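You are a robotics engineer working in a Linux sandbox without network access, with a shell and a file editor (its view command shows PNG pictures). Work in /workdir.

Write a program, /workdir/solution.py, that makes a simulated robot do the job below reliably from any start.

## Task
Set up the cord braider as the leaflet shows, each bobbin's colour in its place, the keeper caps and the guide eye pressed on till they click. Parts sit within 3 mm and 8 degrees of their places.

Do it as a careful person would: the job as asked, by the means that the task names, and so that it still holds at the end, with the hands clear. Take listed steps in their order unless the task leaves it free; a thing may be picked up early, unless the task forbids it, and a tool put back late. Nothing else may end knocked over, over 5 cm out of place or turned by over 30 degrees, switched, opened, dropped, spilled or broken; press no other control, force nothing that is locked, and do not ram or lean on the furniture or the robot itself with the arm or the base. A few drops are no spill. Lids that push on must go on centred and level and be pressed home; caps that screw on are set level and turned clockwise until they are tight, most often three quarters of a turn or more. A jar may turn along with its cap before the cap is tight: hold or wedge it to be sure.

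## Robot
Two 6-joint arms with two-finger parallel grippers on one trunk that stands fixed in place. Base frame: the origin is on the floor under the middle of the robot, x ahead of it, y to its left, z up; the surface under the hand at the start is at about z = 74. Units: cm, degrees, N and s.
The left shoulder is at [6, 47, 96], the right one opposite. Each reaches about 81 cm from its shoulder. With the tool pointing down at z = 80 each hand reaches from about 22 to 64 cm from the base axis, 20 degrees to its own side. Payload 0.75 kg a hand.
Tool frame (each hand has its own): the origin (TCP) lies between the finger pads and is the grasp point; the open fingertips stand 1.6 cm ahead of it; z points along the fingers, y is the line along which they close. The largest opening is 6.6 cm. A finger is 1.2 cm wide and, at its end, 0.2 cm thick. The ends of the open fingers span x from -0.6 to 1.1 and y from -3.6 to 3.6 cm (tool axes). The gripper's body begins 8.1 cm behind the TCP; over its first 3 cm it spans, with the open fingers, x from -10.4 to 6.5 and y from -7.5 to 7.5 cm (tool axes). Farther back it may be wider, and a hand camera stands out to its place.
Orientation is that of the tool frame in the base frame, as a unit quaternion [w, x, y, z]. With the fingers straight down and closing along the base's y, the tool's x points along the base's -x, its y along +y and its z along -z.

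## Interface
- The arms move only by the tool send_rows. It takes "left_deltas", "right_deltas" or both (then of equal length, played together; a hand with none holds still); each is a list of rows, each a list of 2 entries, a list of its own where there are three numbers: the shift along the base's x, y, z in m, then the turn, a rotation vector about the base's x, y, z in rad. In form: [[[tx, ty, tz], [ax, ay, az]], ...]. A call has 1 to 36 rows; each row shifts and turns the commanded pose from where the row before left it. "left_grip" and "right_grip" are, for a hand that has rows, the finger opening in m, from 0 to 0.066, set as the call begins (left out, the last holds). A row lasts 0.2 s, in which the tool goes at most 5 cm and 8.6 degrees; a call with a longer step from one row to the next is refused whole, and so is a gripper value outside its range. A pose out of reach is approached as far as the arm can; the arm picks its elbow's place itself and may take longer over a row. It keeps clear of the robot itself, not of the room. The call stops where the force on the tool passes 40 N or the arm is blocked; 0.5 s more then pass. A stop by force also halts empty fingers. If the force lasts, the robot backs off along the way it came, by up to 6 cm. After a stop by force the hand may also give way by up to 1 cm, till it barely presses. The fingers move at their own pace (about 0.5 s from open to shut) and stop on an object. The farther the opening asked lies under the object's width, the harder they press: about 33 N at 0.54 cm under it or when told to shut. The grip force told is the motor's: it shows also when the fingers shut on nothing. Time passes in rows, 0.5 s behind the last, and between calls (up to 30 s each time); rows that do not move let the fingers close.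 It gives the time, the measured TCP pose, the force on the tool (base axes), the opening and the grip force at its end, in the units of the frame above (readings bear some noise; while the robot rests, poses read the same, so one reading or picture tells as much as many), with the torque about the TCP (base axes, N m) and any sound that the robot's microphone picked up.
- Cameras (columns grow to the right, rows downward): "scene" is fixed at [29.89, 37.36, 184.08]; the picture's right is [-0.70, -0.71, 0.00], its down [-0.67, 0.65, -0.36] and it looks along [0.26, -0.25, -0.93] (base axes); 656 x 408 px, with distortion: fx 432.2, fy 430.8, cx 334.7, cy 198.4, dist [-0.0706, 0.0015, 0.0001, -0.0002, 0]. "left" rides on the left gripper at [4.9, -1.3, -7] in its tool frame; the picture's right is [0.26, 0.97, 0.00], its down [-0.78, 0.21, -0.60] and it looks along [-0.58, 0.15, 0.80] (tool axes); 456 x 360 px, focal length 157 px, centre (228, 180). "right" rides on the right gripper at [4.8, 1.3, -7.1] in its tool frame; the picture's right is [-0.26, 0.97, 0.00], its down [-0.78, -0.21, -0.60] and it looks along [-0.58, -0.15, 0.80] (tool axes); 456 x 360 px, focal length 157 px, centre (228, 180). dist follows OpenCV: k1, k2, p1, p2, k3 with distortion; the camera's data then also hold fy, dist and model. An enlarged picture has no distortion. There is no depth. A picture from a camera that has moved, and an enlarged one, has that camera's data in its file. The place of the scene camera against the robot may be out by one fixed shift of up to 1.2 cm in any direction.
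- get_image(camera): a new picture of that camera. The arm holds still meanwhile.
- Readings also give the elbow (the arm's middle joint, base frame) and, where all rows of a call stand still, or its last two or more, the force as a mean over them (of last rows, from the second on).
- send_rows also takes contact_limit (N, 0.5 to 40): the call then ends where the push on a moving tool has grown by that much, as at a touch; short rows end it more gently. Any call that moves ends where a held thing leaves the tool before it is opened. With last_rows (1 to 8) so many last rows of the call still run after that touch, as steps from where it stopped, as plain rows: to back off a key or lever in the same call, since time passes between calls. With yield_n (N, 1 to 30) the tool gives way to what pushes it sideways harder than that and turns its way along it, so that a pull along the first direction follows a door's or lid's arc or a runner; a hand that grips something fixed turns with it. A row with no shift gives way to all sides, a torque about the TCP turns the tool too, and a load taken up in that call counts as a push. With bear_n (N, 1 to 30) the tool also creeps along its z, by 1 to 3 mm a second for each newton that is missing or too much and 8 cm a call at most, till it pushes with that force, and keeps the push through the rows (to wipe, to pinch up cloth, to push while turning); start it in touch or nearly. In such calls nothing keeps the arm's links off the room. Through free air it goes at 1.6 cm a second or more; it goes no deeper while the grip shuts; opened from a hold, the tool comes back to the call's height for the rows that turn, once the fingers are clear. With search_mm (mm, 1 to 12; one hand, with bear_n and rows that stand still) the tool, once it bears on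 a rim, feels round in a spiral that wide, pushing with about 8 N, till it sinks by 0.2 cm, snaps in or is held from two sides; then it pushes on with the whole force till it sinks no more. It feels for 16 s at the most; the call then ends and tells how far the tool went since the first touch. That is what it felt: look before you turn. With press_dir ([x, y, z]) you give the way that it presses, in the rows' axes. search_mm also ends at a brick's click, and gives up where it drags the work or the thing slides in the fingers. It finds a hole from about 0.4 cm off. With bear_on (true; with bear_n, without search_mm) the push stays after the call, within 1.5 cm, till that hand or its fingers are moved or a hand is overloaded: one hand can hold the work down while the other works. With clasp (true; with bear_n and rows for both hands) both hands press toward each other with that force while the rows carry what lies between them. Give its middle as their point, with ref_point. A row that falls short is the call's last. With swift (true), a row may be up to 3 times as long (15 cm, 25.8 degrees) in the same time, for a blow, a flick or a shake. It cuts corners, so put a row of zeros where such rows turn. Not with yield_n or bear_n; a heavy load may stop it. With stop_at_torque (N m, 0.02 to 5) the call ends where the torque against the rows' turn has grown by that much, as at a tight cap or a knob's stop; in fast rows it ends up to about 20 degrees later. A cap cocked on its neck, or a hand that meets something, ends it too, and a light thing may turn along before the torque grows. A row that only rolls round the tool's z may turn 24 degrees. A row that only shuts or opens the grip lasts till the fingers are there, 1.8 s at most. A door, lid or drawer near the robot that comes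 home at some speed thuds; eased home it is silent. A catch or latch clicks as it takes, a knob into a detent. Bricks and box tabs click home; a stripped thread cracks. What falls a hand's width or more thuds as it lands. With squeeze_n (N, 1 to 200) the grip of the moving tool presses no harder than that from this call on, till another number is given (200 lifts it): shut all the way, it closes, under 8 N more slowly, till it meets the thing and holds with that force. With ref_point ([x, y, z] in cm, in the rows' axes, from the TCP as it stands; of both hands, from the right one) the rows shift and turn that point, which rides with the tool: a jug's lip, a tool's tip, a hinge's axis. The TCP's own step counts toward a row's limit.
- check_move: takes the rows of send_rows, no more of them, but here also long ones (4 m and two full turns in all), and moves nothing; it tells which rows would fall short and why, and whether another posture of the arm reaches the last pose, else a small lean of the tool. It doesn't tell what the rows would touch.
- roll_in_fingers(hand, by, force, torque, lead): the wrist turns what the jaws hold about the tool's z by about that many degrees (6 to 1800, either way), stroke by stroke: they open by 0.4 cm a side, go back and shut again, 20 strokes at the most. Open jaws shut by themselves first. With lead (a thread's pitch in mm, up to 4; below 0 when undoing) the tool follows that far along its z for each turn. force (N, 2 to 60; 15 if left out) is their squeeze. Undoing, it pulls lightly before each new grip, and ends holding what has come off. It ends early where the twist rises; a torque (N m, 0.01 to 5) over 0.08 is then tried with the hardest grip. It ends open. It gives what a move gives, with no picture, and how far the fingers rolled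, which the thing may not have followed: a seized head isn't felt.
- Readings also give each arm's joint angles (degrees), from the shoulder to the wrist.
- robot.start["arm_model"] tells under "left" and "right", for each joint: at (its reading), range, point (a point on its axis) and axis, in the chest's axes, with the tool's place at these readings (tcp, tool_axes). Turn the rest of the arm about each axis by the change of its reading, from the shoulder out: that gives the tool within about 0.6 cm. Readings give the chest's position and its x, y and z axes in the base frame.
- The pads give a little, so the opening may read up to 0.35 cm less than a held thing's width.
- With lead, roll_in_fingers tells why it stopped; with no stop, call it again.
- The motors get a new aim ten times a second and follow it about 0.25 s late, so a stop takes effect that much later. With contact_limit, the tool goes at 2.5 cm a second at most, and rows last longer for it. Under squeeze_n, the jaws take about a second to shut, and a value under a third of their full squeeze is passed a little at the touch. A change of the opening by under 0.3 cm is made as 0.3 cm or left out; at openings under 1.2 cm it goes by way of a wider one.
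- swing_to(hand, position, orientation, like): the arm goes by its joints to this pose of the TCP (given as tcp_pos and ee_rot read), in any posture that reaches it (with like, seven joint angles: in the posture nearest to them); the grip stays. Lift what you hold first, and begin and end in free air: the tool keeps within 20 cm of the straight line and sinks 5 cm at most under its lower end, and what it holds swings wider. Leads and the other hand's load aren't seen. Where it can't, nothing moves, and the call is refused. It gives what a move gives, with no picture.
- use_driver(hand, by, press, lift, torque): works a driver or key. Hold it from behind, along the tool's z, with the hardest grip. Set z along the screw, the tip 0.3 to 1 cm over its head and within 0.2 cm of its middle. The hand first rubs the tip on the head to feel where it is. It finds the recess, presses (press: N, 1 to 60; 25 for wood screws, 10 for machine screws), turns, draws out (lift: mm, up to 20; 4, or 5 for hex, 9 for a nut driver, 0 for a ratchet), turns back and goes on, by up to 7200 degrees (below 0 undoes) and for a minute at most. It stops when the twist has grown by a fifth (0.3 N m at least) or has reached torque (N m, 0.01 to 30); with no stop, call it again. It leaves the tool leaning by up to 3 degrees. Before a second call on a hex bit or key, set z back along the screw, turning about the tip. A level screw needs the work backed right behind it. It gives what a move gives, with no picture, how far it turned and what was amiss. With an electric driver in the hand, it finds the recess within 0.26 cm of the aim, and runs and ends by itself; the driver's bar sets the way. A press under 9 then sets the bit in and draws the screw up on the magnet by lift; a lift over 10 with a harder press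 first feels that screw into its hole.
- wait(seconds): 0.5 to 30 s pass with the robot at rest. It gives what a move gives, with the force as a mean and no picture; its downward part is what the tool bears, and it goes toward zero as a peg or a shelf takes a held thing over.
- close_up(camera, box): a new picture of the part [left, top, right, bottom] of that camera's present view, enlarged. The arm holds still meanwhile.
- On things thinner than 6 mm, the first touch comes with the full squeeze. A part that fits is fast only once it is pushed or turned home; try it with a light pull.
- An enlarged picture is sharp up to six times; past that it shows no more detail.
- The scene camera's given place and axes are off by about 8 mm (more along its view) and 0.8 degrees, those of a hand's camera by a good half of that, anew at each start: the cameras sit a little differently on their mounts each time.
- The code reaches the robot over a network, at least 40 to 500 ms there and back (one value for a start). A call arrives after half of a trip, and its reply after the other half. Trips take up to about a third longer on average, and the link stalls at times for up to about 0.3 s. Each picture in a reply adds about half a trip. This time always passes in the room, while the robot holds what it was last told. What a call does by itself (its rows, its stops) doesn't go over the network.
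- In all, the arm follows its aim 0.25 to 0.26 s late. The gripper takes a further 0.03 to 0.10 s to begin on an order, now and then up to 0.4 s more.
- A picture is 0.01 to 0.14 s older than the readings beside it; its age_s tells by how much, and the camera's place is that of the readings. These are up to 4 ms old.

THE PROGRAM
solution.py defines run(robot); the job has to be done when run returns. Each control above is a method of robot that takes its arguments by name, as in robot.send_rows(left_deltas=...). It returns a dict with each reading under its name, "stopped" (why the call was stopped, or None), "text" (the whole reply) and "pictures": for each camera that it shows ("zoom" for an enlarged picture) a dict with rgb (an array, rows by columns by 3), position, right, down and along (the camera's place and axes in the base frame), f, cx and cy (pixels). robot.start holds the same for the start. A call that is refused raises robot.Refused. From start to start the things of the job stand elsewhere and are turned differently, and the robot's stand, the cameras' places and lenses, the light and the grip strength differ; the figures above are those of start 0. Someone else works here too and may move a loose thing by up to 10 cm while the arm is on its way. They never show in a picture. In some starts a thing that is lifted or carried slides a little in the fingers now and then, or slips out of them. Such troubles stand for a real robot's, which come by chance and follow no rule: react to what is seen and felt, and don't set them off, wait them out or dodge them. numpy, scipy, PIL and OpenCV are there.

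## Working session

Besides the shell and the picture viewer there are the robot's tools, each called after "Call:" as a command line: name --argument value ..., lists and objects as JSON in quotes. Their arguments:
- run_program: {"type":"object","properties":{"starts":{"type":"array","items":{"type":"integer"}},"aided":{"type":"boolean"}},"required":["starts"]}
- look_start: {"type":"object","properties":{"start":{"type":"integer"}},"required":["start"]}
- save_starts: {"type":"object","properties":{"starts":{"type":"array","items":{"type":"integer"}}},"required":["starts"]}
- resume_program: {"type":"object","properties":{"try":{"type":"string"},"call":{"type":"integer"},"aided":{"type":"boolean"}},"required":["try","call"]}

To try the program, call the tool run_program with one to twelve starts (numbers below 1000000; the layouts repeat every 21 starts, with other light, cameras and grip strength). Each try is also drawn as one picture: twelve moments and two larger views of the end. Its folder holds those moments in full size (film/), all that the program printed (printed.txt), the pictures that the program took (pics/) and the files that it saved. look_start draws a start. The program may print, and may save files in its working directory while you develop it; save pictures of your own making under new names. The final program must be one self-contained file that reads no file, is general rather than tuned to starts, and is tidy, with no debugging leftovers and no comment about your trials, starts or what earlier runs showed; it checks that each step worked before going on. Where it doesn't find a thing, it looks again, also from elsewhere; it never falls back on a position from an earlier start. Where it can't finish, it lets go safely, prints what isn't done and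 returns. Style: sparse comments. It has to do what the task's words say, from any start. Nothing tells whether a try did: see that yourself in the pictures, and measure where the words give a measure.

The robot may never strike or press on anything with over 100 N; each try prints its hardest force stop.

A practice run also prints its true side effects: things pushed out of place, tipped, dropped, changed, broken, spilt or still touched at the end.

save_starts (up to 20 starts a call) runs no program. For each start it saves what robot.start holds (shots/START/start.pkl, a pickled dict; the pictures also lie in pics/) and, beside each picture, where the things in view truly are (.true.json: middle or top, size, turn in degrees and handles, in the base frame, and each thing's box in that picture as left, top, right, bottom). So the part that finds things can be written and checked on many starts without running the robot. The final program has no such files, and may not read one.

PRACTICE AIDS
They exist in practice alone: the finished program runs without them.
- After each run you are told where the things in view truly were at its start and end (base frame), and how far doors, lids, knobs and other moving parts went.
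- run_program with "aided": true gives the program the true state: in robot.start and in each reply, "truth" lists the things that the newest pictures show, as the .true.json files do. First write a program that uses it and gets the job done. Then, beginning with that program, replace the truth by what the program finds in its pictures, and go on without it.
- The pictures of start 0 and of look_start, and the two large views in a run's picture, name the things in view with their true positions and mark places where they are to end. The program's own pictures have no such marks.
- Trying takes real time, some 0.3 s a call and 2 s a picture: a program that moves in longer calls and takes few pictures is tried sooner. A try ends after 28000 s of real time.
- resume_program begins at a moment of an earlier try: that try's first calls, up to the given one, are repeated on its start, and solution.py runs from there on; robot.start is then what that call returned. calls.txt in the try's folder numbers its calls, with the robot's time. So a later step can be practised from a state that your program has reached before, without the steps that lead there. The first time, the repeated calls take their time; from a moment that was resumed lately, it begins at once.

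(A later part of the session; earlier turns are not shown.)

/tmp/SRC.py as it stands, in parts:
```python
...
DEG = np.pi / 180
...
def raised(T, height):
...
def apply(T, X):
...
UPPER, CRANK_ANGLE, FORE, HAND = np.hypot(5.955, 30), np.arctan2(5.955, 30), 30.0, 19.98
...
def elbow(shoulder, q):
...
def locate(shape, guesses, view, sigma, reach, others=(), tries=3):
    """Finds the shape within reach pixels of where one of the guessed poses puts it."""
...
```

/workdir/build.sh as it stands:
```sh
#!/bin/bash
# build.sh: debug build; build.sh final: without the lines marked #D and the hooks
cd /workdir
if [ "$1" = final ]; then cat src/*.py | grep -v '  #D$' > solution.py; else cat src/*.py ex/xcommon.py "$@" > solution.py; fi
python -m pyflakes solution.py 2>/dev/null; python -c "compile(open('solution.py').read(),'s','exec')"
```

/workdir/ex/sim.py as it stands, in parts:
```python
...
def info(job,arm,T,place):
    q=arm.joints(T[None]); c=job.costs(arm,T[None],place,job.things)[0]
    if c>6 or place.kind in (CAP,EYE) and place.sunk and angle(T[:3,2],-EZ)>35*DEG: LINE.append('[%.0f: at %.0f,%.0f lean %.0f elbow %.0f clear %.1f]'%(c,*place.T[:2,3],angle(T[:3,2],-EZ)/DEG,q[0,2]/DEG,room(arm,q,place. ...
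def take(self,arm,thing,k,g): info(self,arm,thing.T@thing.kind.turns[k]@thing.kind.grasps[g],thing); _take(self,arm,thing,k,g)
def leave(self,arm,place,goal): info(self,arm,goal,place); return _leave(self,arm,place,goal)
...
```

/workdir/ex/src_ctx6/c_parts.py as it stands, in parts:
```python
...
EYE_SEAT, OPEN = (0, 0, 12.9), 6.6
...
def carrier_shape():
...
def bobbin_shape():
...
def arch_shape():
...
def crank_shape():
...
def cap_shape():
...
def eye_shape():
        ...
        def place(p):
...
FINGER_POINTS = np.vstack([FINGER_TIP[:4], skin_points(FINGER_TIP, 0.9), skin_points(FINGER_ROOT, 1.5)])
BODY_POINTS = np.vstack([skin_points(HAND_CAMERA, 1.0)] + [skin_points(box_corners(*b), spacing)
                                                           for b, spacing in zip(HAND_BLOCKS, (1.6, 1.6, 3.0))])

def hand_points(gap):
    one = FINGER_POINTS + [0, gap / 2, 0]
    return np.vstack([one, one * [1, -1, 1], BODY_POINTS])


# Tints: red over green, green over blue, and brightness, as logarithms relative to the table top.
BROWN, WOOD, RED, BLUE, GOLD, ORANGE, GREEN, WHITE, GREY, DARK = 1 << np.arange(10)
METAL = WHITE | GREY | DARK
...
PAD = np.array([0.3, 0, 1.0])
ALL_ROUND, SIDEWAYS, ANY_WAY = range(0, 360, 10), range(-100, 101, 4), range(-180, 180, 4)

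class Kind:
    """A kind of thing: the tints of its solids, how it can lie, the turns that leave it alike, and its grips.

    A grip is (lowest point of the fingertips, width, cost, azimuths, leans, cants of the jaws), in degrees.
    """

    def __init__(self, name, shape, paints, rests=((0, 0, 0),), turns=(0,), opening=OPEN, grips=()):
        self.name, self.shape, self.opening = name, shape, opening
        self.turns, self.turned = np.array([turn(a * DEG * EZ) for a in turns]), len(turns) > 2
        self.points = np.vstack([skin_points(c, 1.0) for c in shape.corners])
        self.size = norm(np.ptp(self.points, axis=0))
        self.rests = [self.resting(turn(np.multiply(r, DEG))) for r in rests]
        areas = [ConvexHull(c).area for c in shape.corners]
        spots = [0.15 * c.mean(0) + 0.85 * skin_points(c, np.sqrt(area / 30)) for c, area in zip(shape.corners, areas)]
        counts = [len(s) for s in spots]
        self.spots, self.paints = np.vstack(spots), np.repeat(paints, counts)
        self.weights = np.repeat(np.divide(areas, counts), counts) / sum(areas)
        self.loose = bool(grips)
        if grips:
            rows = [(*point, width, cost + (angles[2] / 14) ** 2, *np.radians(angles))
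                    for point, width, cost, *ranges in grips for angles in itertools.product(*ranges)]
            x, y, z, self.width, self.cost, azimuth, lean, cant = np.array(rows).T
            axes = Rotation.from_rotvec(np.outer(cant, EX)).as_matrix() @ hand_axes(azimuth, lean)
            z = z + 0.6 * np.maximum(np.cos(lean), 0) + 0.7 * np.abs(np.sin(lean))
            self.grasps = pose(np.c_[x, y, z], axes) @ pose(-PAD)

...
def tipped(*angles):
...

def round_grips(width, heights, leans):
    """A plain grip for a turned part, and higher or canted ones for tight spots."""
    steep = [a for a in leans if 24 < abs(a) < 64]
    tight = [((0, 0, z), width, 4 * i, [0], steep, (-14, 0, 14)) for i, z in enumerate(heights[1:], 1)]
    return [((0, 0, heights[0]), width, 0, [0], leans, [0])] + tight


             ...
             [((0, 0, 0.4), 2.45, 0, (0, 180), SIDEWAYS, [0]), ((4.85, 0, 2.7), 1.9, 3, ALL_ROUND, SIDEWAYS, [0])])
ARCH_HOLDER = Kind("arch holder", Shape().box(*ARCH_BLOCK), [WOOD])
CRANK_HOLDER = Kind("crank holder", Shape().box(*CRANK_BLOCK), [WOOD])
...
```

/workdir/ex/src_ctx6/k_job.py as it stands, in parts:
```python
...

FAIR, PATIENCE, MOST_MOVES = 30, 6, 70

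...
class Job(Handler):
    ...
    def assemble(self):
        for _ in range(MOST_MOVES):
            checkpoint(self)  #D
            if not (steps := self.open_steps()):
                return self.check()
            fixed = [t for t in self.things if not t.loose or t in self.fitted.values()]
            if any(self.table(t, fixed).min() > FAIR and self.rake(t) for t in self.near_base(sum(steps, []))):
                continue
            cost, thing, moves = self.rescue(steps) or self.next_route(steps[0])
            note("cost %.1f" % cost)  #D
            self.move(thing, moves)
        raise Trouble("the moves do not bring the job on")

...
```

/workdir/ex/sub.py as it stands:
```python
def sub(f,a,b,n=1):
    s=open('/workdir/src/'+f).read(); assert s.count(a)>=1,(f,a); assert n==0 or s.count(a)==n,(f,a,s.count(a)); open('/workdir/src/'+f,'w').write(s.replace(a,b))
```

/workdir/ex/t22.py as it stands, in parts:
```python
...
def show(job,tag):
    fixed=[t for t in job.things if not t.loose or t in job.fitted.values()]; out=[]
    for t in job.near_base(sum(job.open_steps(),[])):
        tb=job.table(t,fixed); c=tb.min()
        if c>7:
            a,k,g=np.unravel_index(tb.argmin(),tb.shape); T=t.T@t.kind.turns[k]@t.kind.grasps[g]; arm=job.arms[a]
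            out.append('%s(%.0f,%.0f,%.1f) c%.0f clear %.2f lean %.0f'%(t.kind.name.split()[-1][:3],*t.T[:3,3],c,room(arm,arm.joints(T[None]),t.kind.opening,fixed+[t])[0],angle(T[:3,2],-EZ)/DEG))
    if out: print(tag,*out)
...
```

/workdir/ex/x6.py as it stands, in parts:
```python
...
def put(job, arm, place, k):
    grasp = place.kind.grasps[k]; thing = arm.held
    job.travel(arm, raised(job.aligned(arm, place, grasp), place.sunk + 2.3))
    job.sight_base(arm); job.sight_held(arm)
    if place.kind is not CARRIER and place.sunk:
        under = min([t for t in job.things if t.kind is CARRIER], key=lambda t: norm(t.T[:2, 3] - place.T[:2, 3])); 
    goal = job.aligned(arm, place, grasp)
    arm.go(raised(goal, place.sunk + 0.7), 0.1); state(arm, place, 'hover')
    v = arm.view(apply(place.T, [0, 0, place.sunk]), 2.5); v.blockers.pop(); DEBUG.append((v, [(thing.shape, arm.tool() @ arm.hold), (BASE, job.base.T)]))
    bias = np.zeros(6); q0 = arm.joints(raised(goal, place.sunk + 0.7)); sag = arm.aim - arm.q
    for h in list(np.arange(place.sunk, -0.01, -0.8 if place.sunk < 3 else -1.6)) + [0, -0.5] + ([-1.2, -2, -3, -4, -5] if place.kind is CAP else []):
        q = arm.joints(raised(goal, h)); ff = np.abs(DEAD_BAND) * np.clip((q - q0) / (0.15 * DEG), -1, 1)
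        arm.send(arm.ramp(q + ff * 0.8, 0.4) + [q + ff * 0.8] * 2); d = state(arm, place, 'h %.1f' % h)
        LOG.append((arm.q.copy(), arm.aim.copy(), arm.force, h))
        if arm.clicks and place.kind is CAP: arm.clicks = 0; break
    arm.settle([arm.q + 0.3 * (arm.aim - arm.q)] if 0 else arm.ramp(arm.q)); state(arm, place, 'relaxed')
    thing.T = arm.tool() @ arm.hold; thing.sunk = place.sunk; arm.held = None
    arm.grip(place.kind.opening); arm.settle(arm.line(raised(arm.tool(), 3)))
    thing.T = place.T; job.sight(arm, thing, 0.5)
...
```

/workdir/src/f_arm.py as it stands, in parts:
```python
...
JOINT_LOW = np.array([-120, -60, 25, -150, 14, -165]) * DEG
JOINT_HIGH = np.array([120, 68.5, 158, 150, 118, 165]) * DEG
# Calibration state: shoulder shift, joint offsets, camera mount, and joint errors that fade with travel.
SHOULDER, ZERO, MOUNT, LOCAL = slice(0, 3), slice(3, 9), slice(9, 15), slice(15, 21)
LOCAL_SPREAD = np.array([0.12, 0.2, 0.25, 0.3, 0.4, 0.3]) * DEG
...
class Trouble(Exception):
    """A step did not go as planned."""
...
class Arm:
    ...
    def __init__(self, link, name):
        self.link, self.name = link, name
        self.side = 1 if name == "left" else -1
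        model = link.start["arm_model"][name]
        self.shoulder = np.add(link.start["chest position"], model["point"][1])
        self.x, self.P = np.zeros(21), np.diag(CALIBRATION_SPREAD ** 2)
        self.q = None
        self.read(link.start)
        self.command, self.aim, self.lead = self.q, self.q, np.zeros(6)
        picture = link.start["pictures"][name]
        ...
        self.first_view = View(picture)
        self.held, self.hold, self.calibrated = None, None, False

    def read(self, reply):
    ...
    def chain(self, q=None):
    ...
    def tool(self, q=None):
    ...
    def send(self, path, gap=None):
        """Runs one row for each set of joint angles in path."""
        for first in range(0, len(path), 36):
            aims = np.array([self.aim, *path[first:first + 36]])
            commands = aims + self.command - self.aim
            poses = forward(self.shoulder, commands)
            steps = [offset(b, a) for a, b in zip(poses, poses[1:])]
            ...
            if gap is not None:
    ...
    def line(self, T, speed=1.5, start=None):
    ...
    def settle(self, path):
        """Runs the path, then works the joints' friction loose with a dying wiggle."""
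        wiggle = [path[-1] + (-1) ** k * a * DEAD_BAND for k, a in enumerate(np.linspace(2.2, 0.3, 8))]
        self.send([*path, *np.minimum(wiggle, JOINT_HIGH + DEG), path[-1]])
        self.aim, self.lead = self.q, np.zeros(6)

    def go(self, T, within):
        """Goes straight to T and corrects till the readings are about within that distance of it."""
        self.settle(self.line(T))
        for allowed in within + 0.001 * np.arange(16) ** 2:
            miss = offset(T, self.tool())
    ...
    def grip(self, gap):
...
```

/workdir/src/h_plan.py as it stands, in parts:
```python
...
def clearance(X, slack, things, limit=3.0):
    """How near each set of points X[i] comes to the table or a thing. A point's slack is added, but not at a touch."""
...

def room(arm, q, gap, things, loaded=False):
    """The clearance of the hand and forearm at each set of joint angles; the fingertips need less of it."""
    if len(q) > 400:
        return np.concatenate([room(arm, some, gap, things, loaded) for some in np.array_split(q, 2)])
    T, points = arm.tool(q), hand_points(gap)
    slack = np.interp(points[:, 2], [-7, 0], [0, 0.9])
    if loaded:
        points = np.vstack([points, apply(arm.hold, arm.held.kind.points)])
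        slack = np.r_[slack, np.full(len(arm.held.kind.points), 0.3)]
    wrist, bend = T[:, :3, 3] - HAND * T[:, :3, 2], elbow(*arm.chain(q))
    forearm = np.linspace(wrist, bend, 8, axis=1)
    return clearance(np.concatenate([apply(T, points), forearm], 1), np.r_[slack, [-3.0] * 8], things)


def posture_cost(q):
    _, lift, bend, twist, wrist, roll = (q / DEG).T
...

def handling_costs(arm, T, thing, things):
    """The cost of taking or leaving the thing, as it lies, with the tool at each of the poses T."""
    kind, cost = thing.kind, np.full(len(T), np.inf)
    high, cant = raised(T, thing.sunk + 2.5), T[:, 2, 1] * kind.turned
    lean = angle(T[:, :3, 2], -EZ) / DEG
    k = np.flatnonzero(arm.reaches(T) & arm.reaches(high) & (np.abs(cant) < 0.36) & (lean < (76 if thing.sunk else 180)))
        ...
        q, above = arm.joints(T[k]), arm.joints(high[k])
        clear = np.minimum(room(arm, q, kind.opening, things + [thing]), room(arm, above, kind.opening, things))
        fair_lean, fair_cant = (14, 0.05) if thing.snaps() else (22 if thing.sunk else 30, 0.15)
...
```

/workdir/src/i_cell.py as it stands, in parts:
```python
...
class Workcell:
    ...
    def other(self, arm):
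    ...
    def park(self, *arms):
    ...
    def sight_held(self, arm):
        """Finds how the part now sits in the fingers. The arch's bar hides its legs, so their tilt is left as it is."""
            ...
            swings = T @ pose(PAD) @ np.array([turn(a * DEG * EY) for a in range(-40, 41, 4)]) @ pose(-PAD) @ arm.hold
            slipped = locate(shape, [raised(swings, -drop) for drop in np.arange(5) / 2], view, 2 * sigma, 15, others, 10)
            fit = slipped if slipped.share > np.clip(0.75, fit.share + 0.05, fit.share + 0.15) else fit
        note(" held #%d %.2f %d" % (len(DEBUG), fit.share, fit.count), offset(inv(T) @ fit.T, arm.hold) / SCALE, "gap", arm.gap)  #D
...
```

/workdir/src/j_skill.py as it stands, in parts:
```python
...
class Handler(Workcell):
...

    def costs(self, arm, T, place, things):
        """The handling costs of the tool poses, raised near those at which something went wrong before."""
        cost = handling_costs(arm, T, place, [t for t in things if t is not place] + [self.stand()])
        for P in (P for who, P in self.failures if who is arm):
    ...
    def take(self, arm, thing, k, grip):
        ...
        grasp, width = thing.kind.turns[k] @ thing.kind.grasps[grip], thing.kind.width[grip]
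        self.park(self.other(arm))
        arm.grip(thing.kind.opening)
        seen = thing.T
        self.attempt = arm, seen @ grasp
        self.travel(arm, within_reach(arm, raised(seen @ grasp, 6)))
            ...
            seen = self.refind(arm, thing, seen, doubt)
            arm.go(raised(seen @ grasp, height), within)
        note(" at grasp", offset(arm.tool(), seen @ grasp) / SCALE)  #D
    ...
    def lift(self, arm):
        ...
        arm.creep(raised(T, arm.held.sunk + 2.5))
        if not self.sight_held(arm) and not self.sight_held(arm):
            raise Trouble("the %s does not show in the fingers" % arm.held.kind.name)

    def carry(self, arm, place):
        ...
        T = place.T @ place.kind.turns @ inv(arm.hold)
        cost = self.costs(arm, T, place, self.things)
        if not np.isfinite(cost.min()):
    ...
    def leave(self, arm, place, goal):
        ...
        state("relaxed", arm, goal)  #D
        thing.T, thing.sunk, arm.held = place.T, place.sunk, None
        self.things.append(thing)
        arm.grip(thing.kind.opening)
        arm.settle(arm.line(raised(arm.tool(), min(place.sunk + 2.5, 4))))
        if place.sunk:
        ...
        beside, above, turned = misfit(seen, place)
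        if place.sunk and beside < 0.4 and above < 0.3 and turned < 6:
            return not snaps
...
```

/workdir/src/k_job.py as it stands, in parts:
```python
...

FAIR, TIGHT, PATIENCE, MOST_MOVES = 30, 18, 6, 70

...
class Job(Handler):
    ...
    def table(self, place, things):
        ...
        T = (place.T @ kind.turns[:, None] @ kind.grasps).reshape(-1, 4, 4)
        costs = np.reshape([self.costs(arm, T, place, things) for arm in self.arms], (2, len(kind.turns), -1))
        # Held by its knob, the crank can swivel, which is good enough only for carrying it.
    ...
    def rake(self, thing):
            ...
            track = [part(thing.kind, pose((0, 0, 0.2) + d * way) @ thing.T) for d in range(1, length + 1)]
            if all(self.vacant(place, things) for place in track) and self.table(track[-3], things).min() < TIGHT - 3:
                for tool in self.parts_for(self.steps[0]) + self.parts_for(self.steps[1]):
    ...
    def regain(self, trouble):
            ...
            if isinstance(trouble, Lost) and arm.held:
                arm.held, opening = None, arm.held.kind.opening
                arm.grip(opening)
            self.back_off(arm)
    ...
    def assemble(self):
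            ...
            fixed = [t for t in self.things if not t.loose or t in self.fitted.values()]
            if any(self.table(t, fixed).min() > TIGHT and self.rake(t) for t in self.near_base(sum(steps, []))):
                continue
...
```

```bash
cd /workdir; cat > /tmp/e.py <<'E'
exec(open('/workdir/ex/sub.py').read())
import re
s=open('/workdir/src/c_parts.py').read()
a=s.index('def round_grips'); b=s.index('ARCH_HOLDER = Kind')
s=s[:a]+'''def round_grips(width, *rows):
    """The grips of a turned part, from rows of height, opening, cost and leans."""
    return [((0, 0, z), width, opening, cost, [0], leans, [0]) for z, opening, cost, leans in rows]


CARRIER = Kind("carrier", carrier_shape(), [METAL, DARK, DARK, METAL], tipped(0, 49, 100), ALL_ROUND,
               round_grips(0.8, (4.0, 5.4, 0, SIDEWAYS), (5.6, 5.4, 3, SIDEWAYS), (7.4, 5.4, 7, SIDEWAYS)))
BOBBINS = {name: Kind(name + " bobbin", bobbin_shape(), [tint | WHITE, tint, tint | WHITE], tipped(0, 90), ALL_ROUND,
                      round_grips(3.8, (2.4, OPEN, 0, SIDEWAYS), (3.3, OPEN, 3, DOWNWARD), (4.1, OPEN, 6, DOWNWARD)))
           for name, tint in (("blue", BLUE), ("red", RED), ("gold", GOLD))}
CAP = Kind("keeper cap", cap_shape(), [ORANGE], tipped(0, 90, 180), ALL_ROUND,
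           round_grips(1.9, (0.36, 4.6, 0, ANY_WAY), (0.36, 2.8, 3, ANY_WAY)))
EYE = Kind("guide eye", eye_shape(), [WHITE | GREY] * 2, tipped(0, 90, 180), ALL_ROUND,
           round_grips(2.36, (0.5, 5.0, 0, DOWNWARD), (1.0, 5.0, 1, ANY_WAY), (0.5, 3.2, 3, DOWNWARD), (1.0, 3.2, 4, ANY_WAY)))
# The arch's bar is taken flat by its sides, or else across its diagonal, where the squeeze does not twist it.
ARCH = Kind("guide arch", arch_shape(), [METAL] * 3, [(86, 0, 0), (180, 0, 0)], (0, 180),
            [((x, 0, z), 2.95, 6.0, 0.2 * x * x + cost, [0], DOWNWARD, cants) for x in range(-6, 7, 2)
             for z, cost, cants in ((11.7, 0, [0]), (12.0, 3, (-28, -23, 23, 28)))])
CRANK = Kind("crank", crank_shape(), [DARK | GREY, DARK | GREY, RED], [(0, 16, 0), (90, 0, 0), (-90, 0, 0)], (0,),
             [((0, 0, 0.4), 2.45, 5.2, 0, (0, 180), SIDEWAYS, [0]), ((4.85, 0, 2.7), 1.9, 5.2, 3, ALL_ROUND, SIDEWAYS, [0])])
'''+s[b:]
open('/workdir/src/c_parts.py','w').write(s)
sub('c_parts.py','ALL_ROUND, SIDEWAYS, ANY_WAY = range(0, 360, 10), range(-100, 101, 4), range(-180, 180, 4)','ALL_ROUND, DOWNWARD, SIDEWAYS, ANY_WAY = range(0, 360, 10), range(-72, 73, 4), range(-100, 101, 4), range(-180, 180, 4)')
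sub('c_parts.py','fingertips, width, cost, azimuths','fingertips, width, opening, cost, azimuths')
sub('c_parts.py','turns=(0,), opening=OPEN, grips=()):\n        self.name, self.shape, self.opening = name, shape, opening','turns=(0,), grips=()):\n        self.name, self.shape = name, shape')
sub('c_parts.py','''[(*point, width, cost + (angles[2] / 14) ** 2, *np.radians(angles))
                    for point, width, cost, *ranges''','''[(*point, width, opening, cost + (angles[2] / 14) ** 2, *np.radians(angles))
                    for point, width, opening, cost, *ranges''')
sub('c_parts.py','x, y, z, self.width, self.cost,','x, y, z, self.width, self.opening, self.cost,')
sub('c_parts.py','''

def hand_points(gap):
    one = FINGER_POINTS + [0, gap / 2, 0]
    return np.vstack([one, one * [1, -1, 1], BODY_POINTS])

''','''HAND_POINTS = np.vstack([FINGER_POINTS, FINGER_POINTS * [1, -1, 1], BODY_POINTS])
JAW_SIDES = np.repeat([0.5, -0.5, 0], [len(FINGER_POINTS), len(FINGER_POINTS), len(BODY_POINTS)])
''')
s=open('/workdir/src/h_plan.py').read()
a=s.index('def room('); b=s.index('def posture_cost')
s=s[:a]+'''def room(arm, q, gap, things, loaded=False):
    """The clearance of the hand and forearm at each set of joint angles; the fingertips need less of it."""
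    gap, half = np.broadcast_to(gap, len(q)), len(q) // 2
    if half > 200:
        return np.concatenate([room(arm, q[some], gap[some], things, loaded) for some in (slice(half), slice(half, None))])
    T = arm.tool(q)
    hand = apply(T, HAND_POINTS) + np.outer(gap, JAW_SIDES)[..., None] * T[:, None, :3, 1]
    forearm = np.linspace(T[:, :3, 3] - HAND * T[:, :3, 2], elbow(*arm.chain(q)), 8, axis=1)
    load = apply(T @ arm.hold, arm.held.kind.points) if loaded else hand[:, :0]
    slack = np.r_[np.interp(HAND_POINTS[:, 2], [-7, 0], [0, 0.9]), [-3.0] * 8, [0.3] * load.shape[1]]
    return clearance(np.concatenate([hand, forearm, load], 1), slack, things)


'''+s[b:]
open('/workdir/src/h_plan.py','w').write(s)
sub('h_plan.py','''def handling_costs(arm, T, thing, things):
    """The cost of taking or leaving the thing, as it lies, with the tool at each of the poses T."""
    kind, cost = thing.kind, np.full(len(T), np.inf)
    high, cant = raised(T, thing.sunk + 2.5), T[:, 2, 1] * kind.turned
''','''def handling_costs(arm, T, openings, thing, things):
    """The cost of taking or leaving the thing, as it lies, with the tool at each of the poses T."""
    cost, openings = np.full(len(T), np.inf), np.resize(openings, len(T))
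    high, cant = raised(T, thing.sunk + 2.5), T[:, 2, 1] * thing.kind.turned
''')
sub('h_plan.py','room(arm, q, kind.opening, things + [thing]), room(arm, above, kind.opening, things)','room(arm, q, openings[k], things + [thing]), room(arm, above, openings[k], things)')
sub('j_skill.py','def costs(self, arm, T, place, things):','def costs(self, arm, T, openings, place, things):')
sub('j_skill.py','handling_costs(arm, T, place,','handling_costs(arm, T, openings, place,')
sub('j_skill.py','''        self.park(self.other(arm))
        arm.grip(thing.kind.opening)
        seen = thing.T
''','''        arm.opening, seen = thing.kind.opening[grip], thing.T
        margin = (arm.opening - width) / 2
        self.park(self.other(arm))
        arm.grip(arm.opening)
''')
sub('j_skill.py','arm.go(raised(seen @ grasp, height), within)','arm.go(raised(seen @ grasp, height), min(within, margin / 2), wiggle=height > 2 or margin > 0.6)')
sub('j_skill.py','arm.grip(thing.kind.opening)','arm.grip(arm.opening)',0)
sub('j_skill.py','self.costs(arm, T, place, self.things)','self.costs(arm, T, arm.opening, place, self.things)')
sub('j_skill.py','''            self.sight_held(arm)
            if observer:''','''            if not self.sight_held(arm) and place.sunk:
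                raise Trouble("the %s does not show in the fingers" % place.kind.name)
            if observer:''')
sub('j_skill.py','beside < 0.4 and above < 0.3','beside < 0.7 and above < 0.3')
sub('k_job.py','[self.costs(arm, T, place, things) for arm in self.arms], (2, len(kind.turns), -1))','[self.costs(arm, T, kind.opening, place, things) for arm in self.arms], (2, len(kind.turns), -1))')
sub('k_job.py','''                arm.held, opening = None, arm.held.kind.opening
                arm.grip(opening)''','''                arm.held = None
                arm.grip(arm.opening)''')
sub('k_job.py','FAIR, TIGHT, PATIENCE, MOST_MOVES = 30, 18, 6, 70','FAIR, PATIENCE, MOST_MOVES = 30, 6, 70')
sub('k_job.py','< TIGHT - 3:','< FAIR / 2:'); sub('k_job.py','> TIGHT and','> FAIR and')
sub('f_arm.py','self.held, self.hold, self.calibrated = None, None, False','self.held, self.hold, self.opening, self.calibrated = None, None, OPEN, False')
sub('f_arm.py','''    def go(self, T, within):''','''    def go(self, T, within, wiggle=True):''')
sub('f_arm.py','''        self.settle(self.line(T))
        for allowed''','''        if wiggle:
            self.settle(self.line(T))
        for allowed''')
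sub('f_arm.py','''            commands = aims + self.command - self.aim
''','''            aims[1:, 1] = np.minimum(aims[1:, 1], SHOULDER_STOP - self.command[1] + self.aim[1])
            commands = aims + self.command - self.aim
''')
sub('f_arm.py','self.send([*path, *np.minimum(wiggle, JOINT_HIGH + DEG), path[-1]])','self.send([*path, *wiggle, path[-1]])')
sub('f_arm.py','''150, 118, 165]) * DEG
''','''150, 118, 165]) * DEG
SHOULDER_STOP = 69.7 * DEG
''')
sub('i_cell.py','''            slipped = locate(shape, [raised(swings, -drop) for drop in np.arange(5) / 2], view, 2 * sigma, 15, others, 10)
''','''            slipped = max(locate(shape, [raised(swings, -drop) for drop in np.arange(5) / 2], view, 2 * sigma, 15, others, 10),
                          locate(shape, swings[4:-4:2], view, 4 * sigma, 80, others, 6), key=lambda f: f.share)
''')
E
python /tmp/e.py; ./build.sh; sed -i 's/c=job.costs(arm,T\[None\],place,job.things)\[0\]/c=job.costs(arm,T[None],arm.opening,place,job.things)[0]/; s/room(arm,q,place.kind.opening,/room(arm,q,arm.opening,/; s/def take(self,arm,thing,k,g): info/def take(self,arm,thing,k,g): arm.opening=thing.kind.opening[g]; LINE.append("o%.1f"%arm.opening if arm.opening<4 else ""); info/' ex/sim.py; sed -i 's/t.kind.opening,fixed/t.kind.opening[g],fixed/' ex/t22.py; python ex/t22.py; grep -n "opening\|hand_points" src/*.py | grep -v "c_parts\|h_plan" | wc -l; timeout 300 python ex/t21.py 0.55 025_start108; timeout 200 python ex/t21.py 0.67 023_start93 023_start98
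```

```text
33 eye(59,-4,74.0) c17 clear 0.76 lean 60
70 eye(59,-4,75.2) cinf clear nan lean 165
3 cap(62,2,74.0) cinf clear nan lean 180
6 eye(59,-4,74.0) c20 clear 0.29 lean 60
7 bob(66,3,74.0) c13 clear 0.93 lean 52
11
start108 keeper cap 60 0.27 -> 0.90 [-0.6  -0.01 -0.37  1.7  -1.46 -1.06] 1.6s
start108 keeper cap 61 0.29 -> 0.89 [-0.61 -0.01 -0.37  1.68 -1.49 -1.04] 1.4s
start108 keeper cap 62 0.31 -> 0.89 [-0.61 -0.01 -0.34  1.71 -1.12 -0.97] 1.6s
start93 guide eye 107 0.61 -> 0.60 [-0.02  0.03  0.01 -1.18 -0.68 -0.66] 1.4s
start93 guide eye 108 0.66 -> 0.59 [-0.08  0.1  -0.08 -2.75 -3.59 -1.2 ] 1.4s
start93 guide eye 109 0.62 -> 0.57 [ 0.01 -0.   -0.    0.14  0.38  0.09] 1.4s
```

```bash
cd /workdir; cat > /tmp/e.py <<'E'
exec(open('/workdir/ex/sub.py').read())
sub('j_skill.py','''        thing.T, thing.sunk, arm.held = place.T, place.sunk, None
        self.things.append(thing)
        arm.grip(arm.opening)
''','''        wide = thing.kind.opening.max()
        arm.grip(wide if room(arm, arm.q[None], wide, self.things)[0] > 0.8 else arm.opening)
        thing.T, thing.sunk, arm.held = place.T, place.sunk, None
        self.things.append(thing)
''')
E
python /tmp/e.py; grep -n "left the tool" -B3 -A3 src/f_arm.py | head -12
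```

```text
173-            self.command, self.aim = commands[-1], aims[-1]
174-            if reply["stopped"] or "out of reach" in reply["text"]:
175-                self.command, self.aim, self.lead = self.q, self.q, np.zeros(6)
176:                if self.held and "left the tool" in str(reply["stopped"]):
177-                    raise Lost("the %s slipped out of the fingers" % self.held.kind.name)
178-                raise Trouble(reply["stopped"] or "the %s hand fell short" % self.name)
179-
```

```bash
cd /workdir; cat > /tmp/e.py <<'E'
exec(open('/workdir/ex/sub.py').read())
sub('j_skill.py','''        arm.grip(wide if room(arm, arm.q[None], wide, self.things)[0] > 0.8 else arm.opening)
        thing.T, thing.sunk, arm.held = place.T, place.sunk, None
        self.things.append(thing)
''','''        if room(arm, arm.q[None], wide, self.things)[0] > 0.8:
            arm.opening = wide
        thing.T, thing.sunk, arm.held = place.T, place.sunk, None
        self.things.append(thing)
        arm.grip(arm.opening)
''')
E
python /tmp/e.py; ./build.sh; (timeout 550 python ex/sim.py 6 4 2>&1 | cut -c1-420) & (timeout 550 python ex/sim.py 3 10 2>&1 | sed "s/(' shove[^)]*)[^)]*))//g" | cut -c1-520); wait
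```

```text
3 [49.7  1.7]  130s OK ('rake', 'left', 'carrier', np.float64(18.710084468033667), 10, 80)  [10: at 64,17 lean 52 elbow 46 clear 0.8]       [6: at 54,6 lean 52 elbow 53 clear 1.6] |16 L:carr  [10: at 69,25 lean 24 elbow 40 clear 0.7] |11 L:carr  |5 L:carr  |9 R:bobb  |8 R:bobb  |7 L:bobb  |5 R:bobb  |26 L:cap o2.8 [8: at 63,11 lean 36 elbow 44 clear 0.6] [7: at 54,6 lean 36 elbow 74 clear 1.4] |14 R:cap  [7: at 45,6 lean 36 elbow 57 clear 1.5] |9 R:cap  |6 R:cap  |10 L:arch  |9 L:eye  |11 R:cran 
10 [49.2 -7.4]  135s OK |14 L:carr  [7: at 45,-12 lean 56 elbow 47 clear 2.9] |8 L:carr  |6 L:carr  |5 R:carr  |7 R:bobb  |6 R:bobb  |5 R:bobb  |5 R:bobb  |9 R:cap  |6 R:cap  |6 R:cap  |6 R:cap  |17 L:arch  |20 R:eye>tbl  R:eye  |14 R:cran  [7: at 49,-24 lean 28 elbow 44 clear 1.2]
6 [49.1  7.2]  156s OK |7 L:carr  |5 L:carr  |5 L:carr  |5 L:carr  |12 R:bobb>tbl  L:bobb  |10 R:bobb  |7 L:bobb  |6 R:bobb  |12 R:cap>tbl  L:cap  |14 R:cap  [8: at 54,3 lean 32 elbow 42 clear 1.5] |8 R:cap  |6 L:cap  |6 L:arch  |42 R:eye>tbl o3.2 [16: at 59,-4 lean 60 elbow 61 clear 0.3] [7: at 26,2 lean 60 elbow 65 clear 0.9] L:eye  |11 R:cran 
4 [49.2  2.8]  175s OK |7 L:carr  |7 R:carr  |5 R:carr  |5 L:carr  |9 R:bobb  |7 L:bobb  |7 R:bobb  |5 R:bobb  |13 R:cap>tbl  L:cap  |11 R:cap  |10 R:cap  |7 R:cap  |9 L:arch  |13 R:eye  |11 R:cran 
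```

Call:
run_program --starts '[132,153,130,135,140,128]'

```text
start 132: the program ran to its end; ended at 1302 s after 594 calls; force stops 0; side effects: none; picture: runs/026_start132/film.png
truly, at the start (base frame, cm): bobbin carrier middle [34.1, 26.9, 78.7], turned -5.0 degrees; red cord bobbin middle [33.7, -14.4, 76.6], turned -76.0 degrees; bobbin carrier middle [37.0, 8.2, 78.7], turned -141.0 degrees; gold cord bobbin middle [50.5, -21.1, 76.6], turned 65.0 degrees; bobbin carrier middle [30.8, 13.6, 78.7], turned 7.0 degrees; red cord bobbin middle [41.3, -14.6, 76.6], turned 171.0 degrees; bobbin carrier middle [45.0, 50.3, 78.7], turned 128.0 degrees; blue cord bobbin middle [63.6, -13.1, 76.6], turned -141.0 degrees; guide arch middle [62.2, 38.0, 81.4], turned -67.0 degrees; hand crank middle [62.8, -29.5, 78.5], turned -105.0 degrees; keeper cap middle [34.7, -6.7, 74.7], turned 106.0 degrees; keeper cap middle [24.8, -22.4, 74.7], turned 0.0 degrees; keeper cap middle [49.5, -28.2, 74.7], turned -10.0 degrees; keeper cap middle [51.5, -44.6, 74.7], turned 137.0 degrees; ceramic guide eye middle [59.1, -4.2, 74.9], turned 43.0 degrees; carrier holder middle [45.2, 34.0, 75.1], turned -90.0 degrees
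truly, at the end (base frame, cm): bobbin carrier middle [44.5, 11.4, 81.8], turned 36.0 degrees; red cord bobbin middle [44.6, 11.4, 82.8], turned -36.0 degrees; bobbin carrier middle [53.3, 2.6, 81.8], turned 172.0 degrees; gold cord bobbin middle [44.5, 2.5, 82.8], turned 66.0 degrees; bobbin carrier middle [44.5, 2.6, 81.8], turned 51.0 degrees; red cord bobbin middle [53.4, 2.7, 82.8], turned 112.0 degrees; bobbin carrier middle [53.3, 11.4, 81.8], turned 108.0 degrees; blue cord bobbin middle [53.3, 11.4, 82.8], turned -120.0 degrees; guide arch middle [49.0, 7.1, 85.5], turned -90.0 degrees; hand crank middle [46.5, -9.4, 80.4], turned -180.0 degrees; keeper cap middle [53.3, 11.4, 86.2], turned 106.0 degrees; keeper cap middle [44.5, 11.4, 86.2], turned 49.0 degrees; keeper cap middle [53.3, 2.6, 86.2], turned -40.0 degrees; keeper cap middle [44.5, 2.6, 86.2], turned 159.0 degrees; ceramic guide eye middle [49.2, 7.1, 92.4], turned -176.0 degrees
The braider is set up.

start 153: the program ran to its end; ended at 1284 s after 641 calls; force stops 0; side effects: none; picture: runs/026_start153/film.png
truly, at the start (base frame, cm): bobbin carrier middle [34.1, 26.9, 78.7], turned -5.0 degrees; red cord bobbin middle [33.7, -14.4, 76.6], turned -76.0 degrees; bobbin carrier middle [37.0, 8.2, 78.7], turned -141.0 degrees; gold cord bobbin middle [50.5, -21.1, 76.6], turned 65.0 degrees; bobbin carrier middle [30.8, 13.6, 78.7], turned 7.0 degrees; red cord bobbin middle [41.3, -14.6, 76.6], turned 171.0 degrees; bobbin carrier middle [45.0, 50.3, 78.7], turned 128.0 degrees; blue cord bobbin middle [63.6, -13.1, 76.6], turned -141.0 degrees; guide arch middle [62.2, 38.0, 81.4], turned -67.0 degrees; hand crank middle [62.8, -29.5, 78.5], turned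 -105.0 degrees; keeper cap middle [34.7, -6.7, 74.7], turned 106.0 degrees; keeper cap middle [24.8, -22.4, 74.7], turned 0.0 degrees; keeper cap middle [49.5, -28.2, 74.7], turned -10.0 degrees; keeper cap middle [51.5, -44.6, 74.7], turned 137.0 degrees; ceramic guide eye middle [59.1, -4.2, 74.9], turned 43.0 degrees; carrier holder middle [45.2, 34.0, 75.1], turned -90.0 degrees
truly, at the end (base frame, cm): bobbin carrier middle [44.5, 11.4, 81.8], turned 105.0 degrees; red cord bobbin middle [44.5, 11.4, 82.8], turned -36.0 degrees; bobbin carrier middle [53.3, 2.7, 81.8], turned 172.0 degrees; gold cord bobbin middle [44.4, 2.6, 82.8], turned 64.0 degrees; bobbin carrier middle [53.3, 11.5, 81.8], turned 58.0 degrees; red cord bobbin middle [53.3, 2.6, 82.8], turned 100.0 degrees; bobbin carrier middle [44.5, 2.6, 81.8], turned 105.0 degrees; blue cord bobbin middle [53.3, 11.5, 82.8], turned -101.0 degrees; guide arch middle [48.9, 7.0, 85.5], turned -90.0 degrees; hand crank middle [46.5, -9.4, 80.4], turned -180.0 degrees; keeper cap middle [53.3, 11.5, 86.2], turned 117.0 degrees; keeper cap middle [44.5, 11.4, 86.2], turned 88.0 degrees; keeper cap middle [53.3, 2.7, 86.2], turned 77.0 degrees; keeper cap middle [44.5, 2.6, 86.2], turned -156.0 degrees; ceramic guide eye middle [48.9, 7.0, 92.4], turned 143.0 degrees
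The braider is set up.

start 130: the program ran to its end; ended at 1786 s after 717 calls; force stops 0; side effects: none; picture: runs/026_start130/film.png
truly, at the start (base frame, cm): bobbin carrier middle [36.5, 42.0, 78.7], turned 105.0 degrees; red cord bobbin middle [63.7, -42.1, 76.6], turned 27.0 degrees; bobbin carrier middle [67.1, 35.4, 78.7], turned 65.0 degrees; gold cord bobbin middle [63.9, -24.7, 76.6], turned -148.0 degrees; bobbin carrier middle [24.8, 7.6, 78.7], turned -138.0 degrees; red cord bobbin middle [72.7, -28.1, 76.6], turned -33.0 degrees; bobbin carrier middle [32.1, 4.3, 78.7], turned -129.0 degrees; blue cord bobbin middle [33.5, -14.6, 76.6], turned 167.0 degrees; guide arch middle [56.9, 27.8, 81.4], turned -93.0 degrees; hand crank middle [52.6, -31.1, 78.5], turned -100.0 degrees; keeper cap middle [41.8, -37.9, 74.7], turned -87.0 degrees; keeper cap middle [38.6, -25.0, 74.7], turned -1.0 degrees; keeper cap middle [39.0, -20.6, 74.7], turned 136.0 degrees; keeper cap middle [41.6, -48.6, 74.7], turned 92.0 degrees; ceramic guide eye middle [43.5, -11.0, 75.9], turned 150.0 degrees; crank holder middle [52.8, -30.0, 75.8], turned -100.0 degrees
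truly, at the end (base frame, cm): bobbin carrier middle [44.5, 6.4, 81.8], turned -54.0 degrees; red cord bobbin middle [53.3, -2.4, 82.8], turned 87.0 degrees; bobbin carrier middle [53.3, 6.4, 81.8], turned 65.0 degrees; gold cord bobbin middle [44.5, -2.4, 82.8], turned -117.0 degrees; bobbin carrier middle [53.3, -2.4, 81.8], turned 145.0 degrees; red cord bobbin middle [44.5, 6.4, 82.8], turned -3.0 degrees; bobbin carrier middle [44.5, -2.4, 81.8], turned 143.0 degrees; blue cord bobbin middle [53.3, 6.4, 82.8], turned -153.0 degrees; guide arch middle [48.9, 2.0, 85.5], turned -90.0 degrees; hand crank middle [52.6, -31.1, 78.5], turned -100.0 degrees; keeper cap middle [53.3, -2.4, 86.2], turned -108.0 degrees; keeper cap middle [44.5, 6.4, 86.2], turned -41.0 degrees; keeper cap middle [44.5, -2.4, 86.2], turned 117.0 degrees; keeper cap middle [53.3, 6.4, 86.2], turned 163.0 degrees; ceramic guide eye middle [27.0, -7.1, 74.9], turned 140.0 degrees
Stopped: the arch does not show. Not done: guide eye, crank.
TROUBLE the arch does not show t 1283.9
TROUBLE the arch does not show t 1288.2
TROUBLE the arch does not show t 1367.8
TROUBLE the arch does not show t 1372.2
TROUBLE the arch does not show t 1459.2
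TROUBLE the arch does not show t 1467.2
TROUBLE the arch does not show t 1548.9
TROUBLE the arch does not show t 1553.2
TROUBLE the arch does not show t 1635.5
TROUBLE the arch does not show t 1643.5
TROUBLE the arch does not show t 1737.2
TROUBLE the arch does not show t 1741.6

start 135: the program ran to its end; ended at 1464 s after 681 calls; force stops 0; side effects: none; picture: runs/026_start135/film.png
truly, at the start (base frame, cm): bobbin carrier middle [25.9, 46.0, 78.7], turned 70.0 degrees; red cord bobbin middle [40.4, -39.5, 76.6], turned -92.0 degrees; bobbin carrier middle [26.8, 21.1, 78.7], turned -159.0 degrees; gold cord bobbin middle [60.5, 14.4, 76.6], turned -48.0 degrees; bobbin carrier middle [47.5, 50.3, 75.2], turned -11.0 degrees; red cord bobbin middle [31.8, 5.5, 76.6], turned 97.0 degrees; bobbin carrier middle [34.4, 15.9, 78.7], turned -49.0 degrees; blue cord bobbin middle [33.4, -8.3, 76.6], turned 13.0 degrees; guide arch middle [58.5, 36.1, 81.4], turned -104.0 degrees; hand crank middle [58.1, -20.0, 78.5], turned -103.0 degrees; keeper cap middle [38.5, -34.0, 74.7], turned 117.0 degrees; keeper cap middle [61.0, -32.7, 74.7], turned -121.0 degrees; keeper cap middle [30.6, -17.1, 74.7], turned 32.0 degrees; keeper cap middle [47.6, -36.0, 74.7], turned -108.0 degrees; ceramic guide eye middle [52.4, -2.6, 75.9], turned 62.0 degrees; carrier holder middle [43.5, 37.6, 75.1], turned -94.0 degrees
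truly, at the end (base frame, cm): bobbin carrier middle [53.3, 16.4, 81.8], turned -30.0 degrees; red cord bobbin middle [53.3, 7.6, 82.8], turned 16.0 degrees; bobbin carrier middle [44.5, 7.6, 81.8], turned -111.0 degrees; gold cord bobbin middle [44.6, 7.6, 82.8], turned -69.0 degrees; bobbin carrier middle [53.3, 7.6, 81.8], turned 10.0 degrees; red cord bobbin middle [44.4, 16.4, 82.8], turned -163.0 degrees; bobbin carrier middle [44.5, 16.4, 81.8], turned -38.0 degrees; blue cord bobbin middle [53.3, 16.4, 82.8], turned 52.0 degrees; guide arch middle [48.9, 12.0, 85.5], turned 90.0 degrees; hand crank middle [46.5, -4.4, 80.4], turned -180.0 degrees; keeper cap middle [53.3, 7.6, 86.2], turned -138.0 degrees; keeper cap middle [44.5, 7.6, 86.2], turned -111.0 degrees; keeper cap middle [53.3, 16.4, 86.2], turned 81.0 degrees; keeper cap middle [44.5, 16.4, 86.2], turned -45.0 degrees; ceramic guide eye middle [48.9, 12.0, 92.4], turned 173.0 degrees; carrier holder middle [43.5, 37.6, 75.1], turned -94.0 degrees
The braider is set up.
TROUBLE the carrier slipped out of the fingers t 130.0
TROUBLE the guide eye is not home t 1328.2

start 140: the program ran to its end; ended at 1381 s after 633 calls; force stops 0; side effects: none; picture: runs/026_start140/film.png
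truly, at the start (base frame, cm): bobbin carrier middle [34.2, 30.0, 78.7], turned -134.0 degrees; red cord bobbin middle [64.5, -4.8, 76.6], turned 94.0 degrees; bobbin carrier middle [65.3, 8.6, 78.7], turned -23.0 degrees; gold cord bobbin middle [69.1, -32.9, 76.6], turned 152.0 degrees; bobbin carrier middle [35.6, 12.6, 78.7], turned 122.0 degrees; red cord bobbin middle [38.8, -27.7, 76.6], turned -35.0 degrees; bobbin carrier middle [28.5, 42.4, 78.7], turned -45.0 degrees; blue cord bobbin middle [46.5, -48.1, 76.6], turned 7.0 degrees; guide arch middle [58.9, 29.5, 81.4], turned -73.0 degrees; hand crank middle [54.7, -28.3, 78.5], turned -78.0 degrees; keeper cap middle [50.1, -43.2, 74.7], turned 177.0 degrees; keeper cap middle [47.2, -54.3, 74.7], turned -32.0 degrees; keeper cap middle [36.8, -17.0, 74.7], turned 46.0 degrees; keeper cap middle [64.2, -16.0, 74.7], turned 54.0 degrees; ceramic guide eye middle [43.5, -13.2, 75.9], turned -7.0 degrees; carrier holder middle [45.2, 29.0, 75.1], turned -90.0 degrees
truly, at the end (base frame, cm): bobbin carrier middle [44.5, -2.4, 81.8], turned -103.0 degrees; red cord bobbin middle [44.5, 6.4, 82.8], turned 54.0 degrees; bobbin carrier middle [53.3, -2.4, 81.8], turned -74.0 degrees; gold cord bobbin middle [44.5, -2.4, 82.8], turned 143.0 degrees; bobbin carrier middle [53.3, 6.4, 81.8], turned 143.0 degrees; red cord bobbin middle [53.2, -2.4, 82.8], turned -74.0 degrees; bobbin carrier middle [44.5, 6.4, 81.8], turned -113.0 degrees; blue cord bobbin middle [53.3, 6.5, 82.8], turned 27.0 degrees; guide arch middle [48.9, 2.0, 85.5], turned -90.0 degrees; hand crank middle [46.5, -14.4, 80.4], turned -180.0 degrees; keeper cap middle [44.5, 6.4, 86.2], turned -173.0 degrees; keeper cap middle [53.3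, -2.4, 86.2], turned -30.0 degrees; keeper cap middle [44.5, -2.4, 86.2], turned 66.0 degrees; keeper cap middle [53.3, 6.4, 86.2], turned 143.0 degrees; ceramic guide eye middle [48.9, 2.0, 92.4], turned 21.0 degrees
The braider is set up.
TROUBLE the keeper cap is not where it was t 750.9
TROUBLE the guide eye is not home t 1190.2
TROUBLE the guide eye is not home t 1250.7

start 128: the program ran to its end; ended at 1205 s after 508 calls; force stops 0; side effects: none; picture: runs/026_start128/film.png
truly, at the start (base frame, cm): bobbin carrier middle [38.6, 13.4, 78.7], turned -134.0 degrees; red cord bobbin middle [31.3, -27.7, 76.6], turned 133.0 degrees; bobbin carrier middle [63.2, 0.2, 78.7], turned 110.0 degrees; gold cord bobbin middle [38.4, -38.0, 76.6], turned -170.0 degrees; bobbin carrier middle [34.7, -6.4, 78.7], turned 122.0 degrees; red cord bobbin middle [41.6, -27.3, 76.6], turned -151.0 degrees; bobbin carrier middle [38.4, 36.7, 78.7], turned -58.0 degrees; blue cord bobbin middle [37.8, -49.0, 76.6], turned 159.0 degrees; guide arch middle [61.6, 27.2, 81.4], turned -108.0 degrees; hand crank middle [56.9, -35.2, 78.5], turned -94.0 degrees; keeper cap middle [66.1, -18.5, 74.7], turned -92.0 degrees; keeper cap middle [50.2, -56.1, 74.7], turned 38.0 degrees; keeper cap middle [47.8, -37.8, 74.7], turned -84.0 degrees; keeper cap middle [61.7, -23.4, 74.7], turned -67.0 degrees; ceramic guide eye middle [62.9, -10.1, 74.9], turned -155.0 degrees; crank holder middle [57.0, -34.2, 75.8], turned -94.0 degrees
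truly, at the end (base frame, cm): bobbin carrier middle [53.3, 1.4, 81.8], turned -92.0 degrees; red cord bobbin middle [44.5, 1.4, 82.8], turned 84.0 degrees; bobbin carrier middle [53.3, -7.4, 81.8], turned 81.0 degrees; gold cord bobbin middle [44.4, -7.5, 82.8], turned -50.0 degrees; bobbin carrier middle [44.5, -7.4, 81.8], turned 140.0 degrees; red cord bobbin middle [53.3, -7.4, 82.8], turned 170.0 degrees; bobbin carrier middle [44.5, 1.4, 81.8], turned -89.0 degrees; blue cord bobbin middle [53.3, 1.4, 82.8], turned 118.0 degrees; guide arch middle [49.0, -3.0, 85.5], turned -90.0 degrees; hand crank middle [46.5, -19.4, 80.4], turned 180.0 degrees; keeper cap middle [53.3, 1.4, 86.2], turned -93.0 degrees; keeper cap middle [53.3, -7.4, 86.2], turned 69.0 degrees; keeper cap middle [44.5, -7.4, 86.2], turned -35.0 degrees; keeper cap middle [44.5, 1.4, 86.2], turned -76.0 degrees; ceramic guide eye middle [49.2, -3.0, 92.4], turned -137.0 degrees
The braider is set up.
```

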